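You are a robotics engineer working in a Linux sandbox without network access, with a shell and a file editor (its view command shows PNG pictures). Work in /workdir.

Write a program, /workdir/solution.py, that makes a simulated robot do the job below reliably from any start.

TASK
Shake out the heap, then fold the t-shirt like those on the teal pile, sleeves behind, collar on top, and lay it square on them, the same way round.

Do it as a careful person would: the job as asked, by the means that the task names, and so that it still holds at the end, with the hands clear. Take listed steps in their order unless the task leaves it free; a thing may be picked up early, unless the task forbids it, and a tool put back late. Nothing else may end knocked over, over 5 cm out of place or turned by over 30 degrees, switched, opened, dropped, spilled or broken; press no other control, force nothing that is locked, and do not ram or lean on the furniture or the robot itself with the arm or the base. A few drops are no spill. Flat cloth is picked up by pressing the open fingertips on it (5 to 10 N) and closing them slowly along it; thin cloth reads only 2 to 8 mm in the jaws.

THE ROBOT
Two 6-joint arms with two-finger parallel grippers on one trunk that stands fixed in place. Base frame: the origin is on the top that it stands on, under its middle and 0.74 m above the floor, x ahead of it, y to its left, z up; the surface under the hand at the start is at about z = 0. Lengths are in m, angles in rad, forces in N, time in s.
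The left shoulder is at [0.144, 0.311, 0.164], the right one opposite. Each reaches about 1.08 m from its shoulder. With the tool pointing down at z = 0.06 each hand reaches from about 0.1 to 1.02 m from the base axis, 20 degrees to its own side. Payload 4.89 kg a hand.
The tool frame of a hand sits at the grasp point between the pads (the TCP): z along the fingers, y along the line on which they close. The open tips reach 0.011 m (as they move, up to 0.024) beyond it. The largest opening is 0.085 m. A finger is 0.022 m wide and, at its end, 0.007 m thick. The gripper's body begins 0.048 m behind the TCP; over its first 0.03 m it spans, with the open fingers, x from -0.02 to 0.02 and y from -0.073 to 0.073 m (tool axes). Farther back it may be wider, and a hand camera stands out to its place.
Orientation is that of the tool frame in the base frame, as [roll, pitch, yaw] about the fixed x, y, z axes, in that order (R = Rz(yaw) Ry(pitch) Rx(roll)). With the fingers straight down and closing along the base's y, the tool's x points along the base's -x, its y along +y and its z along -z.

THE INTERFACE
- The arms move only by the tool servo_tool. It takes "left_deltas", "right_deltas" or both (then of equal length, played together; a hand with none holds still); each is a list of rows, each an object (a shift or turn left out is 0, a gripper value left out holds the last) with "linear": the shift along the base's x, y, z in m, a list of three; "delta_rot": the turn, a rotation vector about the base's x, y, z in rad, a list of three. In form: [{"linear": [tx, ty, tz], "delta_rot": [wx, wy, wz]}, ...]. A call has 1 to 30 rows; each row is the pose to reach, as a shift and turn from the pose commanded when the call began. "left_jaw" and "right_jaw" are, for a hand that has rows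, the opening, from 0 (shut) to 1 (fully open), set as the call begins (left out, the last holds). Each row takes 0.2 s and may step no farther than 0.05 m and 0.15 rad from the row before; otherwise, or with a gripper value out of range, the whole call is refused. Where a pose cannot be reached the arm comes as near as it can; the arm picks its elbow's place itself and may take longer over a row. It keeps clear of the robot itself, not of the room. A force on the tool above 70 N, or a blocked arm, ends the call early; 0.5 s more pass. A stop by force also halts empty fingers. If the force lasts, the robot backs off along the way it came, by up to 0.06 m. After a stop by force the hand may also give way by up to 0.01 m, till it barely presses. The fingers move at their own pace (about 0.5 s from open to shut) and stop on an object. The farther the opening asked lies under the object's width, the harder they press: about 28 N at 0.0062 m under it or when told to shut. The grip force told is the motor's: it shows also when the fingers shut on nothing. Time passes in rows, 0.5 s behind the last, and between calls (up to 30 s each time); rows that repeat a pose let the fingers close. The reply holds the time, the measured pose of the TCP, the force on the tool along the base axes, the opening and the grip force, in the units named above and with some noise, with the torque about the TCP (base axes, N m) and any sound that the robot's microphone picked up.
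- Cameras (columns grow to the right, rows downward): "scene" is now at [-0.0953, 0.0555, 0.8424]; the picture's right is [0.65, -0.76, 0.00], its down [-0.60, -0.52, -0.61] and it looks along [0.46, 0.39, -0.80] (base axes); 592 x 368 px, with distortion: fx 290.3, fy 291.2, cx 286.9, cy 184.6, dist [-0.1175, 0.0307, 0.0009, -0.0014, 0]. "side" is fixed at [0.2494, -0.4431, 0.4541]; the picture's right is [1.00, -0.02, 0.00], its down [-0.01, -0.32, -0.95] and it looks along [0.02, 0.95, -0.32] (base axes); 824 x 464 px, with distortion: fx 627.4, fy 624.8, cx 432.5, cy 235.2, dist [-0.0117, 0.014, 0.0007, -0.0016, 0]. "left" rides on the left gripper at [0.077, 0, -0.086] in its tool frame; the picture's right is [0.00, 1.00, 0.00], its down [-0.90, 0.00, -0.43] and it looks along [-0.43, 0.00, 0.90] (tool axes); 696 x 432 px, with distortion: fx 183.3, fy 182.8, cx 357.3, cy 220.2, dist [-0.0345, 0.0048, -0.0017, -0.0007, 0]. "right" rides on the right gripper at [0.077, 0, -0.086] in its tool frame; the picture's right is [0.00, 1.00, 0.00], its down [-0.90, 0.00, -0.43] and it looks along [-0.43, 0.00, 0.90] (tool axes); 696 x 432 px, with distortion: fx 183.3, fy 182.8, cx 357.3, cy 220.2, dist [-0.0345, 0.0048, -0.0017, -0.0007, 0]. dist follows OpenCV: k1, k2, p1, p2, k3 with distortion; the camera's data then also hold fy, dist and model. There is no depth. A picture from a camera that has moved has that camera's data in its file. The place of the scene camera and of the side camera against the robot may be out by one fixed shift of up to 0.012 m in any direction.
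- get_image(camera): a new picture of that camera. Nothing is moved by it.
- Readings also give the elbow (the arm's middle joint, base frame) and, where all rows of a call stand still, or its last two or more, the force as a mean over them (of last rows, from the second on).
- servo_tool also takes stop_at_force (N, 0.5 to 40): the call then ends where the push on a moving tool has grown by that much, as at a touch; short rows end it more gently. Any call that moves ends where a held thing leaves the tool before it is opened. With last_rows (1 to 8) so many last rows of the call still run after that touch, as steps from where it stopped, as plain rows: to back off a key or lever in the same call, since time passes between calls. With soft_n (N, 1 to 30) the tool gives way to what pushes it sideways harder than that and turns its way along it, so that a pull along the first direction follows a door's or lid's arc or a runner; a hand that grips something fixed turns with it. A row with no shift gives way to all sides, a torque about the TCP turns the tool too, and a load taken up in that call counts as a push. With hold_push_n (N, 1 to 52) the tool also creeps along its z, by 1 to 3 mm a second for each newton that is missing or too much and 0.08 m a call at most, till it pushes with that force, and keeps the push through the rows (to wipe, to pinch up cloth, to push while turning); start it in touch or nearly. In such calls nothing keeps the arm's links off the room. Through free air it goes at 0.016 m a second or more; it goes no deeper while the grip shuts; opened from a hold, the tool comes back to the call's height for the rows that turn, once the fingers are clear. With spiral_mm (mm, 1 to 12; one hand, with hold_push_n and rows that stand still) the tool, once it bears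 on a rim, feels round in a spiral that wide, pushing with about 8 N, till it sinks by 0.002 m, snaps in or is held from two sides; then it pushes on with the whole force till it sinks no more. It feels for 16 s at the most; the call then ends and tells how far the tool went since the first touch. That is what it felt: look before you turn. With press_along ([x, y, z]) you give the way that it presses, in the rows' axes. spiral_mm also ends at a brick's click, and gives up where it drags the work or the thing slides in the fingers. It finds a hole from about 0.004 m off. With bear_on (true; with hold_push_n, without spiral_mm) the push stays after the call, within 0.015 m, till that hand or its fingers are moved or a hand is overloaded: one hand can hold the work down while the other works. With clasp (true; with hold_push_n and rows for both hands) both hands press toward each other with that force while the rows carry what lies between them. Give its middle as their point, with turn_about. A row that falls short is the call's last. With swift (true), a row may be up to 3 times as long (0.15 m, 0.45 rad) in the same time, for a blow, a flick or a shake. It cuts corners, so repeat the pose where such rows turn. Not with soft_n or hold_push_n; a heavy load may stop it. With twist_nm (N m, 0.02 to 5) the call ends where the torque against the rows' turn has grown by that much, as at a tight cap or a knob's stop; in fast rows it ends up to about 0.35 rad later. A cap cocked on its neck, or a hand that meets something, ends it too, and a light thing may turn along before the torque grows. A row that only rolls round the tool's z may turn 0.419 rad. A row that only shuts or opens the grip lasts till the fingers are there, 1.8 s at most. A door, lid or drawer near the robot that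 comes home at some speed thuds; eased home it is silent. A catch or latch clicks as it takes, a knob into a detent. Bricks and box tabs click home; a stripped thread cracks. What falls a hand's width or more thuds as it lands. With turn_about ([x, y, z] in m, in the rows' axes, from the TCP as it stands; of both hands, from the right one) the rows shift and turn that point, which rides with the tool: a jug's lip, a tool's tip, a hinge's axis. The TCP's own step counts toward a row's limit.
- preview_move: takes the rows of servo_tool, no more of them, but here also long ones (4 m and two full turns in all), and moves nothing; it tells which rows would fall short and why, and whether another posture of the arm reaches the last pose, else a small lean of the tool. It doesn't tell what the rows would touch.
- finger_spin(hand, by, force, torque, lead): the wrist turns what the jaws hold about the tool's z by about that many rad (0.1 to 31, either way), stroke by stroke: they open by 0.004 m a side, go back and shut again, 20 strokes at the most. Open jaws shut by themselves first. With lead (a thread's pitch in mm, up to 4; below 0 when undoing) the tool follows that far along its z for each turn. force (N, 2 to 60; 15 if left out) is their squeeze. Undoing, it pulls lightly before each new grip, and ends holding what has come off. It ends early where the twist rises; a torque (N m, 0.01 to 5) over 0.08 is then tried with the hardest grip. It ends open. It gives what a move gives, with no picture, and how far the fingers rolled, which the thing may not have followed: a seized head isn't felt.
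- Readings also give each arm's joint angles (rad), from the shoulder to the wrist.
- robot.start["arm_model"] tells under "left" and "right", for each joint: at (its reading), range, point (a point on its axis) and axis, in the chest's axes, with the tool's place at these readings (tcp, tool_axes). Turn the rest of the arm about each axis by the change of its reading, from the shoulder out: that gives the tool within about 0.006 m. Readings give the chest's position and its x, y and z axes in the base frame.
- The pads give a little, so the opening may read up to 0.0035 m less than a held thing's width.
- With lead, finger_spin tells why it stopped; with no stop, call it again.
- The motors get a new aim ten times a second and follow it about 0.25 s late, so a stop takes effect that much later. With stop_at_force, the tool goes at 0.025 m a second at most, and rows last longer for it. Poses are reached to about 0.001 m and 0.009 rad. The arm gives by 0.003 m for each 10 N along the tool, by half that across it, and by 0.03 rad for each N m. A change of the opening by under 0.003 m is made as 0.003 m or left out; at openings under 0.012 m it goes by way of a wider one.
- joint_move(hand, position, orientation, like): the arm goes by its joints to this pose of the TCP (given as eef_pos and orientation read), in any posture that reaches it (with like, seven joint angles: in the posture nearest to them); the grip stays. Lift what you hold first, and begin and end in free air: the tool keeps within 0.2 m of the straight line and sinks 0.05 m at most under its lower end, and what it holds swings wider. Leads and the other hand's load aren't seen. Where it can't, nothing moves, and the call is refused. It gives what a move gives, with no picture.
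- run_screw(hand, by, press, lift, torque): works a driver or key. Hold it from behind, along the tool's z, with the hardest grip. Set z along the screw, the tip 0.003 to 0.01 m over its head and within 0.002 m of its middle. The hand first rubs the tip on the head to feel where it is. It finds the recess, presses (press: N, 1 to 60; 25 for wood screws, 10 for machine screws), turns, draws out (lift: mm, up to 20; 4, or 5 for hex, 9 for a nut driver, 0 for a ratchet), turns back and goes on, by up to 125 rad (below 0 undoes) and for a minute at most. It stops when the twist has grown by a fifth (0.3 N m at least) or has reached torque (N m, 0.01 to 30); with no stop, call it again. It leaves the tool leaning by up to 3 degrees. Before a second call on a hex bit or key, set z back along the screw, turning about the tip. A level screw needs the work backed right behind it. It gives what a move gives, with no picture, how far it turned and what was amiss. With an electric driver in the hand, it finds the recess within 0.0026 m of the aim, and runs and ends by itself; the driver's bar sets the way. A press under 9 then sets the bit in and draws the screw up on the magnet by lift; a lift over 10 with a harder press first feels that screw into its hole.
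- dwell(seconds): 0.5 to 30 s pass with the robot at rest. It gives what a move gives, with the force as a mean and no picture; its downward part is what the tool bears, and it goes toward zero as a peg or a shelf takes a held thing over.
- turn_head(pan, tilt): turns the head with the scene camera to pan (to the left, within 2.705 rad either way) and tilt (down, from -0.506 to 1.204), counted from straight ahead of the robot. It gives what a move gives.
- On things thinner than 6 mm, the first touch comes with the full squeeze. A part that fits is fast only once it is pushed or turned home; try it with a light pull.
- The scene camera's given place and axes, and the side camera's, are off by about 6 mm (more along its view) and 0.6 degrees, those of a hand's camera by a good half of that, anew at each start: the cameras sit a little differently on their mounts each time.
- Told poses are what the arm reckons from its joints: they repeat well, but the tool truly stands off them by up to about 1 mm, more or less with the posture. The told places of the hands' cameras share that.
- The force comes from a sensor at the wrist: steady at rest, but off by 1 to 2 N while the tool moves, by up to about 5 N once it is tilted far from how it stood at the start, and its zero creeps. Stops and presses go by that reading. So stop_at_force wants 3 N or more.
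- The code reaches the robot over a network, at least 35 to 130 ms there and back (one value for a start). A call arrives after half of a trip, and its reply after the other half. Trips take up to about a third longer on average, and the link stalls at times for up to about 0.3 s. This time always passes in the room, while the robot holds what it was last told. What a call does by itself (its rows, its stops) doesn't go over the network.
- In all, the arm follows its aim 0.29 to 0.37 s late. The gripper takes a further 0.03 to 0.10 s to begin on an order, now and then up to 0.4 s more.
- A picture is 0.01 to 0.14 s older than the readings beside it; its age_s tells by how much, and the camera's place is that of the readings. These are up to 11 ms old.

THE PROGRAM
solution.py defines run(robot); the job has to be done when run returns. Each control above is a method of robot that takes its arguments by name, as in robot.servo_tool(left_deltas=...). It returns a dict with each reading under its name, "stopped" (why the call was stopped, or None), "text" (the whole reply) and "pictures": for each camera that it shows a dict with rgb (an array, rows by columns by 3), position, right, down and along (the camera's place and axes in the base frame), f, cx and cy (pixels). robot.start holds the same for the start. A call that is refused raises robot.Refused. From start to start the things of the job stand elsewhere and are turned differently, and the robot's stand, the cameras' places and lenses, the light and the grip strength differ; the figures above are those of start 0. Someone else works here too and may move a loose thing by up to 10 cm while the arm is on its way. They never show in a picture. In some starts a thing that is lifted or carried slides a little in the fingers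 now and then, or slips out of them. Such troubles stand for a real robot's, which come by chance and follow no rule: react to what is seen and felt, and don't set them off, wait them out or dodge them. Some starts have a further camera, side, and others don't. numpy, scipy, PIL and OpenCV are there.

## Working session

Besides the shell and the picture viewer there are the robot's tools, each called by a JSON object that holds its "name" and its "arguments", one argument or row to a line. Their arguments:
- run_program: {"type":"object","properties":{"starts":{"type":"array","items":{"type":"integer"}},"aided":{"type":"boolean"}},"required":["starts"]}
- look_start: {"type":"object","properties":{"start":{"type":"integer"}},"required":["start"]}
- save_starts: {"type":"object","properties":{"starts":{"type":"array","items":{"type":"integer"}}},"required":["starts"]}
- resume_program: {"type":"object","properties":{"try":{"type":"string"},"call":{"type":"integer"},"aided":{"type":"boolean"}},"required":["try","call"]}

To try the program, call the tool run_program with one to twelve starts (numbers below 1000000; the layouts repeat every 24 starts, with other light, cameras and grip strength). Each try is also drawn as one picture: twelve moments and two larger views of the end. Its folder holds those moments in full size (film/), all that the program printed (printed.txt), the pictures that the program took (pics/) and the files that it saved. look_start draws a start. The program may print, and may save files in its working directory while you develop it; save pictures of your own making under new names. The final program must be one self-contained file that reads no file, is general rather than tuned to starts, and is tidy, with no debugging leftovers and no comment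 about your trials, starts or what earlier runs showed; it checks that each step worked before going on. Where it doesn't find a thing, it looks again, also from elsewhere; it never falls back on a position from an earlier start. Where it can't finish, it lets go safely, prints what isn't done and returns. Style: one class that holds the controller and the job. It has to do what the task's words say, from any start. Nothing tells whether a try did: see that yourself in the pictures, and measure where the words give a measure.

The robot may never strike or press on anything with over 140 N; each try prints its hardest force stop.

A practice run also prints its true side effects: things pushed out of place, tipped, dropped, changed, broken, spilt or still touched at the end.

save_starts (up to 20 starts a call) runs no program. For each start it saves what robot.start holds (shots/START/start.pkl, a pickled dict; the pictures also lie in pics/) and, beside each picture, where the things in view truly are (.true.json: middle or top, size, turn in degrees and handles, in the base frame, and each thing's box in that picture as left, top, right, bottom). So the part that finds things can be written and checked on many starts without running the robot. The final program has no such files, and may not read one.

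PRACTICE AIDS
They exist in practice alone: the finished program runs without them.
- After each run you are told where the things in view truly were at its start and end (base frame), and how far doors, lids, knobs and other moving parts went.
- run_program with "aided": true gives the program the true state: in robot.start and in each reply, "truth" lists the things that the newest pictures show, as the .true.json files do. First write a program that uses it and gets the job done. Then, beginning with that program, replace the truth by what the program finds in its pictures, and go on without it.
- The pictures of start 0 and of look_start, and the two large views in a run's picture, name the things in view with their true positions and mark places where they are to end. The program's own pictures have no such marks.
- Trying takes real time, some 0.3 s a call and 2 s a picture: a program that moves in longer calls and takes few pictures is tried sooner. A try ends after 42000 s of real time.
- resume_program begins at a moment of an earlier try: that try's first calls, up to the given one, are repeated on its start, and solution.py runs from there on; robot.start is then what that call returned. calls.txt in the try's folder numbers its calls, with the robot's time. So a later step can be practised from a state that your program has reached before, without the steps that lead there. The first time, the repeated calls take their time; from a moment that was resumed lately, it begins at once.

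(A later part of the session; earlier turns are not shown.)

```bash
cd /workdir; ls; wc -l src/*.py
```

```text
old
pics
runs
shots
solution.py
src
start0
tools
view
  176 src/a_model.py
  255 src/b_see.py
  164 src/c_move.py
  263 src/d_plan.py
  154 src/e_job.py
   62 src/z_dev.py
    6 src/zz_var.py
 1080 total
```

```bash
cd /workdir; cat src/a_model.py src/b_see.py
```

```text
"""Shakes out a t-shirt, folds it like those on the pile and lays it square on them."""
from contextlib import suppress

import cv2
import numpy as np
from scipy import ndimage
from scipy.spatial.transform import Rotation

HANDS = ("left", "right")
OTHER = {"left": "right", "right": "left"}
SIDE = {"left": 1.0, "right": -1.0}
SHOULDER = np.array([0.06, 0.42, 0.164])    # where the left arm's first two axes meet
TIP = 0.024                                 # from the TCP to the shut fingertips
HOVER = np.array([0, 0, 0.085, 0, 0, 0])    # from a pinch to the pose that it is approached from
CELL = 0.002                                # grid of the plan views
WIDTH = 0.315                               # the shirt's body lying flat
CUFF_SPAN = 0.42                            # between two pinches on its cuffs, with a little slack
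INSET = 0.019                               # from an edge of the cloth to its pinch
TOUCH = -0.002                              # height of the tips' pose where open fingers bear on cloth
FOOTINGS = (((0.06, 0.42), 0.075), ((0.06, -0.42), 0.075), ((0.0, 0.0), 0.06))  # the robot on the table
BEND = np.array([0.012, 0.005])             # cloth that a side fold takes up at the sleeve and at the hem

# Ways up and down for hanging cloth, as (distance along the way, height).
LIFT_BY_HEM = ((0, TOUCH), (0.05, 0.16), (0.11, 0.33), (0.15, 0.49))
LIFT_BY_SHOULDERS = ((0, TOUCH), (0.04, 0.12), (0.13, 0.28), (0.2, 0.40))
LAY_BY_CUFFS = ((-0.34, 0.40), (-0.34, 0.29), (-0.22, 0.17), (-0.11, 0.105), (0, 0.04))
LAY_BY_HEM = ((-0.47, 0.49), (-0.47, 0.43), (-0.33, 0.27), (-0.235, 0.185), (-0.14, 0.10), (-0.04, 0.03), (0, 0.012))
DRAPE_TILT = np.array([0.6, 0.6, 0.6, 0.6, 0.7, 0.8, 0.95, 1.0])

V = {"hem": "plain", "half": 0.092, "depth": 0.02, "lift": False, "taper": 0.0}


class ShirtFolder:
    """A hand's pose is [x, y, z, yaw, lean_x, lean_y]: the place of its fingertips, its turn
    about the vertical, and the direction and angle in which the wrist leans over."""

    def __init__(self, robot):
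        self.robot = robot
        self.state = robot.start
        self.table = None
        self.pile = None
        self.paths = None

    # ---------------------------------------------------------------- geometry

    @staticmethod
    def unit(angle):
        return np.stack([np.cos(angle), np.sin(angle)], -1)

    @staticmethod
    def angle(vector):
        return np.arctan2(vector[..., 1], vector[..., 0])

    @staticmethod
    def wrap(angle):
        return (angle + np.pi) % (2 * np.pi) - np.pi

    def axes(self, heading):
        """Rows: the direction of a heading and the direction to its left."""
        return np.stack([self.unit(heading), self.unit(heading + np.pi / 2)], -2)

    @staticmethod
    def to_segment(points, a, b):
        a, d = np.asarray(a, float), np.subtract(b, a)
        t = np.clip(((points - a) * d).sum(-1) / (d * d).sum(-1), 0, 1)
        return np.linalg.norm(points - a - t[..., None] * d, axis=-1)

    def to_box(self, points, box):
        """Distance in plan from a box (centre, heading, size); negative inside."""
        d = np.abs((points[..., :2] - box["centre"]) @ self.axes(box["heading"]).T) - box["size"] / 2
        return np.linalg.norm(np.maximum(d, 0), axis=-1) + np.minimum(d.max(-1), 0)

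    # ---------------------------------------------------------------- model of the robot

    @staticmethod
    def frame(poses):
        """TCP and tool axes (as columns) of poses."""
        flat = poses.reshape(-1, 6)
        c, s, o = np.cos(flat[:, 3]), np.sin(flat[:, 3]), np.zeros(len(flat))
        upright = np.stack([-c, -s, o, -s, c, o, o, o, o - 1], -1).reshape(-1, 3, 3)
        lean = Rotation.from_rotvec(np.stack([-flat[:, 5], flat[:, 4], o], -1)).as_matrix()
        rot = (lean @ upright).reshape(poses.shape[:-1] + (3, 3))
        return poses[..., :3] - TIP * rot[..., 2], rot

    def pose(self, hand):
        rot = Rotation.from_euler("xyz", self.state[hand + "_orientation"]).as_matrix()
        up = -rot[:, 2]
        lean = up[:2] / np.sinc(np.arccos(min(up[2], 1.0)) / np.pi)
        upright = Rotation.from_rotvec([lean[1], -lean[0], 0]).as_matrix() @ rot
        joints = self.state[hand + "_joint angles"]
        near = SIDE[hand] * (joints[-1] - joints[0])
        yaw = near + self.wrap(self.angle(-upright[:2, 0]) - near)
        return np.r_[self.state[hand + "_eef_pos"] + TIP * rot[:, 2], yaw, lean]

    RADII = np.array([0.062] * 2 + [0.05] * 4 + [0.062] * 3 + [0.042] * 4 + [0.045] * 8
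                     + [0.032, 0.032, 0.028, 0.028, 0.025, 0.02, 0.02], "f4")

    def arm(self, hand, poses):
        """Joint angles, the wrist's distance from the base axis, and spheres that fill the arm:
        0-1 shoulder, 2-5 upper arm, 6-8 elbow, 9-12 forearm, 13-16 wrist, 17-27 hand."""
        mirror = np.array([1, SIDE[hand], 1])
        tcp, rot = self.frame(poses)
        tcp, x, y, z = tcp * mirror, rot[..., 0] * mirror, rot[..., 1] * mirror * SIDE[hand], rot[..., 2] * mirror
        wrist = tcp - 0.242 * z
        radius = np.linalg.norm((wrist - SHOULDER)[..., :2], axis=-1)
        azimuth = self.angle(wrist - SHOULDER) + np.arcsin(np.minimum(0.134 / radius, 1))
        u = np.stack([np.cos(azimuth), np.sin(azimuth), 0 * azimuth], -1)
        v = np.stack([-u[..., 1], u[..., 0], u[..., 2]], -1)
        a = np.cross(z, v)
        a /= np.maximum(np.linalg.norm(a, axis=-1, keepdims=True), 1e-6)
        joint = wrist - 0.1 * a
        out, rise = ((joint - SHOULDER) * u).sum(-1), joint[..., 2] - SHOULDER[2]
        stretch = np.hypot(out, rise)
        q3 = np.arccos(np.clip((stretch ** 2 - 0.425 ** 2 - 0.392 ** 2) / (2 * 0.425 * 0.392), -1, 1))
        q2 = np.arctan2(out, rise) - np.arctan2(0.392 * np.sin(q3), 0.425 + 0.392 * np.cos(q3))
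        q5 = np.arccos(np.clip((z * v).sum(-1), -1, 1))
        near = SIDE[hand] * poses[..., 3] - azimuth
        q6 = near + self.wrap(np.arctan2(-(a * y).sum(-1), -(a * x).sum(-1)) - near)
        upper = 0.425 * (np.sin(q2)[..., None] * u + np.cos(q2)[..., None] * [0, 0, 1])
        elbow, knuckle = SHOULDER + upper, joint + 0.134 * v
        spheres = [SHOULDER - k * v for k in (0.08, 0.145)]
        spheres += [SHOULDER + k * upper - 0.138 * v for k in (0.2, 0.4, 0.6, 0.8)]
        spheres += [elbow - k * v for k in (0.145, 0.08, 0.02)]
        spheres += [elbow + k * (knuckle - elbow) - 0.007 * v for k in (0.2, 0.4, 0.6, 0.8)]
        spheres += [knuckle - k * v for k in (-0.01, 0.06)] + [joint + k * a for k in (-0.015, 0.045)]
        spheres += [tcp - k * z for k in (0.255, 0.2, 0.15, 0.105)]
        spheres += [tcp - 0.07 * z + k * y for k in (-0.035, 0.035)]
        spheres += [tcp - 0.097 * z + 0.078 * x + k * y for k in (-0.012, 0.012)] + [tcp - 0.1 * z - 0.05 * x]
        spheres += [tcp - 0.025 * z + k * y for k in (-0.04, 0.04)]
        joints = {"q1": -azimuth, "q2": q2, "q3": q3, "q5": q5, "q6": q6, "radius": radius, "stretch": stretch}
        return joints, np.stack(spheres, -2) * mirror

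    def gap(self, first, a, second, b):
        """Least gap between the spheres a of one set and the spheres b of another."""
        p, q = first[..., a, :], second[..., b, :]
        square = (p * p).sum(-1)[..., :, None] + (q * q).sum(-1)[..., None, :] - 2 * p @ np.swapaxes(q, -1, -2)
        return (np.sqrt(np.maximum(square, 0)) - self.RADII[a, None] - self.RADII[b]).min((-1, -2))

    def slack(self, hand, poses):
        """How far poses keep from the arm's limits, the robot's body and the room; and the spheres."""
        q, s = self.arm(hand, poses)
        r, part = self.RADII, np.s_
        base = np.array([[0.06, 0.42 * SIDE[hand], 0], [0.06, 0.42 * SIDE[hand], 0.17]])
        limits = [0.2 * (2.9 - abs(q["q1"])), 0.2 * (q["q2"] + 1.55), 0.2 * (2.76 - q["q3"]),
                  0.1 * (1.3 - abs(q["q5"] - np.pi / 2)), 0.2 * (3.0 - abs(q["q6"])),
                  q["radius"] - 0.16, 0.812 - q["stretch"],
                  (self.to_segment(s[..., 13:, :], *base) - r[13:]).min(-1) - 0.105,
                  self.gap(s, part[17:], s, part[:2]) - 0.025, self.gap(s, part[17:], s, part[2:6]) - 0.07,
                  self.gap(s, part[13:17], s, part[:6]) - 0.034,
                  (self.to_segment(s, [0.008, 0, 0], [-0.17, 0, 0.83]) - r).min(-1) - 0.035,
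                  (self.to_segment(s[..., 13:, :], [-0.03, 0, 0.06], [0.03, 0, 0.06]) - r[13:]).min(-1) - 0.045,
                  (s[..., 9:26, 2] - r[9:26]).min(-1) + 0.003]
        hanging = s[..., :9, :] - poses[..., None, :3]
        hanging[..., 2] = np.maximum(hanging[..., 2], 0)
        limits.append((np.linalg.norm(hanging, axis=-1) - r[:9]).min(-1) - 0.03)
        if self.table:
            for normal, offset, wall in self.table:
                beyond = s[..., :2] @ normal + r - offset
                room = -0.015 - beyond if wall else np.maximum(0.18 - beyond, s[..., 2] - r - 0.33)
                limits.append(room[..., 6:].min(-1))
        if self.pile:
            over = s[..., 13:26, 2] - self.pile["top"]
            beside = np.maximum(self.to_box(s[..., 13:26, :], self.pile), 0)
            limits.append((np.hypot(beside, np.maximum(over, 0)) - r[13:26]).min(-1) - 0.005)
            limits.append(np.maximum(self.to_box(poses, self.pile) - 0.04, 5 * (poses[..., 2] - self.pile["top"]) + 0.04))
        return np.min(limits, 0), s

    def apart(self, first, second):
        """The same for the two arms against each other."""
        return np.min([self.gap(first, np.s_[:21], second, np.s_[:]) - 0.034, self.gap(first, np.s_[21:], second, np.s_[:21]) - 0.034,
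                       2 * self.gap(first, np.s_[21:], second, np.s_[21:]) - 0.016], 0)

    @staticmethod
    def strain(slack):
        """Cost of a slack: small in the last 2.5 cm, steep beyond the limit."""
        return 0.5 * np.clip(1 - slack / 0.025, 0, 1) ** 2 + np.where(slack < 0, 3 - 400 * slack, 0)

    # ---------------------------------------------------------------- pictures

    @staticmethod
    def project(picture, points):
        """Pixel of each point, and whether it lies in the picture."""
        d = points - picture["position"]
        depth = d @ picture["along"]
        x, y = (d @ picture[k] / np.maximum(depth, 1e-3) for k in ("right", "down"))
        k1, k2, p1, p2, k3 = picture.get("dist", np.zeros(5))
        r2 = x * x + y * y
        radial = 1 + r2 * (k1 + r2 * (k2 + r2 * k3))
        u = picture["f"] * (x * radial + 2 * p1 * x * y + p2 * (r2 + 2 * x * x)) + picture["cx"]
        v = picture.get("fy", picture["f"]) * (y * radial + p1 * (r2 + 2 * y * y) + 2 * p2 * x * y) + picture["cy"]
        rows, columns = picture["rgb"].shape[:2]
        inside = (depth > 0.01) & (r2 < 6) & (u > 1) & (u < columns - 2) & (v > 1) & (v < rows - 2)
        return np.where(inside, u, -1).astype("f4"), np.where(inside, v, -1).astype("f4"), inside

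    def hidden(self, eye, points, spheres, radii):
        """Whether a sphere stands between the eye (..., 3) and each of the points (n, 3)."""
        rays = points - eye[..., None, :]
        rays /= np.linalg.norm(rays, axis=-1, keepdims=True)
        centres = spheres - eye[..., None, :]
        tangent = np.sqrt(np.maximum((centres ** 2).sum(-1) - radii ** 2, 1e-6))
        return (rays @ np.swapaxes(centres, -1, -2) > tangent[..., None, :]).any(-1)

    def screens(self, hand, poses, own_camera):
        """Spheres and radii of an arm as far as it can block a view."""
        spheres, radii = self.arm(hand, poses)[1], self.RADII + 0.012
        radii[2:6] += 0.008
        tcp, rot = self.frame(poses)
        fingers = [tcp + z * rot[..., 2] + y * rot[..., 1] for z in (-0.02, -0.005, 0.008) for y in (-0.048, 0.048)]
        base = [tcp * 0 + [0.06, 0.42 * SIDE[hand], z] for z in (0.02, 0.1, 0.17)]
        keep = np.r_[:23] if own_camera else np.r_[:28]
        if own_camera:
            radii[19:23] = 0.04, 0.04, 0.028, 0.028
        return (np.concatenate([spheres[..., keep, :], np.stack(fingers + base, -2)], -2),
                np.r_[radii[keep], [0.016] * 6, [0.08] * 3])

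    def picture(self, camera):
        picture = dict(self.robot.get_image(camera=camera)["pictures"][camera])
        for key in ("position", "right", "down", "along"):
            picture[key] = np.asarray(picture[key], float)
        parts = [self.screens(hand, self.pose(hand), hand == camera) for hand in HANDS]
        pole = np.linspace([0.03, 0, 0.03], [-0.09, 0, 0.45], 9)
        picture["screens"] = (np.concatenate([parts[0][0], parts[1][0], pole]),
                              np.r_[parts[0][1], parts[1][1], [0.05] * 9])
        return picture

    def plan_view(self, picture, centre, reach, z=0.004, cell=CELL):
        """The picture redrawn on a level grid: its points, their colours, and which are in sight."""
        steps = np.arange(-reach, reach, cell)
        grid = np.stack(np.meshgrid(centre[0] + steps, centre[1] + steps, indexing="ij"), -1)
        points = np.concatenate([grid, np.full(grid.shape[:2] + (1,), z)], -1)
        u, v, inside = self.project(picture, points)
        colours = cv2.remap(picture["rgb"].astype("f4"), u, v, cv2.INTER_LINEAR)
        coarse = points[::3, ::3]
        blocked = self.hidden(picture["position"], coarse.reshape(-1, 3), *picture["screens"])
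        blocked = np.kron(blocked.reshape(coarse.shape[:2]), np.ones((3, 3), bool))[:len(steps), :len(steps)]
        return grid, colours, inside & ~blocked

    @staticmethod
    def balanced(colours, seen):
        """Colours divided by that of the bare table, which is the commonest pale one."""
        sample = colours[seen]
        pale = sample[(np.ptp(sample, axis=1) < 0.3 * sample.max(1)) & (sample[:, 0] > 0.6 * sample[:, 0].mean())]
        return colours / np.maximum(np.median(pale, 0), 1) if len(pale) else colours / 128

    def teal(self, colours, seen):
        red, green, blue = np.moveaxis(cv2.GaussianBlur(self.balanced(colours, seen), (0, 0), 0.7), -1, 0)
        sure = seen & (green - red > 0.16 * (green + red) + 0.02) & (blue < 1.17 * green)
        if not sure.any():
            return sure
        fringe = seen & ndimage.binary_dilation(sure, iterations=2)
        return sure | (fringe & (green - red > 0.5 * np.median((green - red)[sure])))

    def find_table(self, pictures):
        """The table's four sides as (outward normal, offset, whether a wall stands on it)."""
        places, slopes, tints = [], [], []
        for picture in pictures:
            grid, colours, seen = self.plan_view(picture, (0.3, 0), 1.2, 0, 0.005)
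            logs = cv2.GaussianBlur(np.log(self.balanced(colours, seen) + 0.06), (0, 0), 1.0)
            near_cloth = ndimage.binary_dilation(self.teal(colours, seen), iterations=9)
            seen = ndimage.binary_erosion(seen, iterations=5) & ~near_cloth
            slope = np.stack(np.gradient(logs, axis=(0, 1)), -1)
            places.append(grid[seen])
            slopes.append((slope / (np.linalg.norm(slope, axis=(-1, -2), keepdims=True) + 0.01))[seen])
            tints.append((logs[..., 0] - logs[..., 2])[seen])
        places, slopes, tints = (np.concatenate(x) for x in (places, slopes, tints))

        def edges(heading, keep):
            """Strength of long straight edges square to a heading, by offset in 5 mm steps."""
            bins = np.round(places[keep] @ self.unit(heading) / 0.005).astype(int) + 400
            across = slopes[keep] @ self.unit(heading)
            mean = np.array([np.bincount(bins, across[:, k], 800) for k in range(3)])
            mean /= np.bincount(bins, minlength=800) + 40
            return np.linalg.norm(mean - ndimage.median_filter(mean, (1, 15)), axis=0)

        def squareness(heading):
            return sum((edges(heading + k * np.pi / 2, np.s_[::3]) ** 2).sum() for k in (0, 1))

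        def abreast(k):
            return np.all([places @ normals[k - j] < max(offsets[k - j], 0.2) for j in (1, 3)], 0)

        heading = max(np.radians(np.arange(0, 90, 1.5)), key=squareness)
        heading = max(heading + np.radians(np.arange(-1, 1.1, 0.25)), key=squareness)
        normals = [self.unit(heading + k * np.pi / 2) for k in range(4)]
        offsets = np.full(4, 0.5)
        for k in list(range(4)) * 2:
            strength = edges(heading + k * np.pi / 2, abreast(k))[410:]
            peaks = (strength > max(0.2, 0.45 * strength.max())) & (strength == ndimage.maximum_filter(strength, 5))
            offsets[k] = 0.05 + 0.005 * peaks.argmax() if peaks.any() else 1.0
        sides = []
        for k in range(4):
            beyond = abreast(k) & (abs(places @ normals[k] - offsets[k] - 0.14) < 0.11)
            open_side = beyond.sum() > 200 and np.mean(tints[beyond] > 0.2) > 0.35
            sides.append((normals[k], offsets[k], not open_side))
        return sides

    def on_table(self, points):
        """How far points lie inside the table's edges."""
        return np.min([offset - points[..., :2] @ normal for normal, offset, _ in self.table], 0)

    def blobs(self, grid, mask, least):
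        """The patches of a mask that cover at least that area, largest first."""
        labels, count = ndimage.label(mask)
        areas = np.bincount(labels.ravel())[1:] * (grid[1, 0, 0] - grid[0, 0, 0]) ** 2
        return [labels == k + 1 for k in np.argsort(-areas) if areas[k] >= least]

    @staticmethod
    def hull(mask):
        corners = cv2.convexHull(cv2.findNonZero(mask.astype("u1")))
        return cv2.fillConvexPoly(np.zeros(mask.shape, "u1"), corners, 1) > 0

    def box_round(self, points, heading=None):
        """The least box round points, its heading the one nearest to the given one."""
        found = np.radians(cv2.minAreaRect((points * 1000).astype("f4"))[2])
        if heading is not None:
            found = heading + self.wrap(4 * (found - heading)) / 4
        local = points @ self.axes(found).T
        low, high = local.min(0), local.max(0)
        return {"centre": (low + high) / 2 @ self.axes(found), "heading": found, "size": high - low + CELL}

    def find_things(self, pictures):
        """Rough places of the pile, which is square and shows its print, and of the heap."""
        votes, looks = 0, 0
        for picture in pictures:
            grid, colours, seen = self.plan_view(picture, (0.3, 0), 1.1, 0.03, 0.005)
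            votes, looks = votes + self.teal(colours, seen), looks + seen
        cloth = ndimage.binary_closing((votes > 0.45 * looks) & (self.on_table(grid) > -0.02))
        found = []
        for blob in self.blobs(grid, cloth, 0.003):
            filled = ndimage.binary_fill_holes(blob)
            box = self.box_round(grid[filled])
            likeness = filled.sum() * 0.005 ** 2 / box["size"].prod() + 2 * (1 - blob.sum() / filled.sum())
            found.append((likeness - 4 * abs(box["size"] - 0.21).max(), box["centre"]))
        found.sort(key=lambda item: -item[0])
        return [centre for _, centre in found]

    def measure_pile(self, picture, centre, top):
        """The pile as a box that heads toward its collar, which lies away from the print."""
        grid, colours, seen = self.plan_view(picture, centre, 0.26, top - 0.005)
        cloth = ndimage.binary_opening(self.teal(colours, seen), iterations=2)
        blobs = self.blobs(grid, cloth, 0.015)
        if not blobs:
            return None
        blob = min(blobs, key=lambda b: np.linalg.norm(grid[b].mean(0) - centre))
        whole = self.hull(blob)
        box = self.box_round(grid[whole])
        printed = ndimage.binary_erosion(whole, iterations=8) & seen & ~cloth
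        if printed.sum() < 100 or box["size"].max() > 0.3 or (ndimage.binary_dilation(whole) & ~seen).sum() > 400:
            return None
        away = box["centre"] - grid[printed].mean(0)
        return dict(self.box_round(grid[whole], self.angle(away)), top=top)

    def height_of(self, first, second, centre):
        """The height at which two pictures of a patterned top agree best."""
        def likeness(z):
            (_, a, seen_a), (_, b, seen_b) = (self.plan_view(p, centre, 0.07, z) for p in (first, second))
            both = seen_a & seen_b
            return np.corrcoef(a[both][:, 0], b[both][:, 0])[0, 1] if both.sum() > 500 else -1
        return max(np.arange(0.01, 0.13, 0.002), key=likeness)

    def outline(self, picture, centre, reach, z=0.004):
        """The shirt in a picture: its points, how deep each lies within it, and how much print shows."""
        grid, colours, seen = self.plan_view(picture, centre, reach, z)
        seen &= self.on_table(grid) > -0.05
        cloth = self.teal(colours, seen)
        if self.pile:
            eye = picture["position"]
            for level in np.linspace(0, self.pile["top"], 4):
                cloth &= self.to_box(eye[:2] + (grid - eye[:2]) * (eye[2] - level) / (eye[2] - z), self.pile) > 0.008
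        blobs = self.blobs(grid, ndimage.binary_opening(cloth), 0.01)
        if not blobs:
            return None
        whole = ndimage.binary_fill_holes(blobs[0])
        bridged = cv2.morphologyEx(whole.astype("u1"), cv2.MORPH_CLOSE, cv2.getStructuringElement(cv2.MORPH_ELLIPSE, (13, 13)))
        printed = ndimage.binary_fill_holes(bridged) & seen & ~cloth
        seen[[0, -1]], seen[:, [0, -1]] = False, False
        return {"points": grid[whole], "depth": ndimage.distance_transform_edt(whole)[whole] * CELL - CELL / 2,
                "print": printed.sum() * CELL ** 2, "cut": (ndimage.binary_dilation(whole) & ~seen).sum() * CELL}

    def outermost(self, shape, heading, inset=INSET):
        """The point farthest toward a heading that lies that far within the outline."""
        inner = shape["points"][shape["depth"] >= inset - CELL / 4]
        reach = inner @ self.unit(heading)
        return inner[reach > reach.max() - 0.0015].mean(0)

    def find_cuffs(self, shape):
        """The two right-angled corners that lie farthest apart, each as its pinch and outward heading."""
        points, rim = shape["points"][shape["depth"] < 0.03], shape["points"][shape["depth"] < CELL]
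        distance = np.linalg.norm(rim[:, None] - points, axis=-1)
        small, large = ((distance < r).sum(1) * CELL ** 2 / (np.pi * r * r) for r in (0.013, 0.026))
        blunt = np.maximum(large - 0.31, 0) + np.maximum(large - small + 0.02, 0)
        score = np.linalg.norm(rim[:, None] - rim, axis=-1) - 0.12 * (blunt[:, None] + blunt)
        cuffs = []
        for k in np.unravel_index(score.argmax(), score.shape):
            heading = self.angle(rim[k] - points[distance[k] < 0.026].mean(0))
            cuffs.append((rim[k] - 0.024 * self.unit(heading), heading))
        return cuffs

    def find_hem(self, shape, expected):
        """The end of an outline that is most like the lower body: its heading, and how like, up to 1."""
        def likeness(heading):
            local = shape["points"] @ self.axes(heading).T
            band = local[local[:, 0] > np.percentile(local[:, 0], 99) - 0.14, 1]
            inside = abs(band - np.median(band)) < WIDTH / 2
            return inside.sum() / (0.143 * WIDTH / CELL ** 2 + (~inside).sum())
        heading = max(np.arange(-np.pi, np.pi, 0.04), key=lambda h: likeness(h) + 0.04 * np.cos(h - expected))
        return heading, likeness(heading)

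    def centre_line(self, shape, heading):
        """The flat shirt's middle, heading and length, from its side edges and the points of its collar."""
        for _ in range(2):
            local = shape["points"] @ self.axes(heading).T
            stations = np.percentile(local[:, 0], 99) - np.arange(0.05, 0.17, 0.02)
            edges = np.array([np.percentile(local[abs(local[:, 0] - s) < 0.005, 1], (0, 100)) for s in stations])
            lower = np.array([stations.mean(), np.median(edges.mean(1))]) @ self.axes(heading)
            heading += np.polyfit(stations, edges.mean(1), 1)[0]
        local = (shape["points"] - lower) @ self.axes(heading).T
        tips = [local[np.where(abs(local[:, 1] - sign * 0.05) < 0.04, 0.2 * sign * local[:, 1] - local[:, 0], -1).argmax()]
                for sign in (1, -1)]
        neck = lower + np.mean(tips, 0) @ self.axes(heading)
        length = np.percentile(local[:, 0], 99.5) - np.mean(tips, 0)[0]
        heading = self.angle(lower - neck)
        return neck + length / 2 * self.unit(heading), heading, length

    def find_shoulders(self, shape, strip):
        """The pinches on the side edges of the folded strip, just below its shoulders."""
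        axes = self.axes(strip["heading"])
        local = (shape["points"] - strip["centre"]) @ axes.T
        level = local[abs(local[:, 0] - local[:, 0].min() - 0.05) < 0.008, 1]
        sides = np.array([level.max() - INSET, level.min() + INSET])
        along = max(local[abs(local[:, 1] - side) < 0.003, 0].min() for side in sides) + V["depth"]
        return strip["centre"] + np.c_[[along, along], sides] @ axes
```

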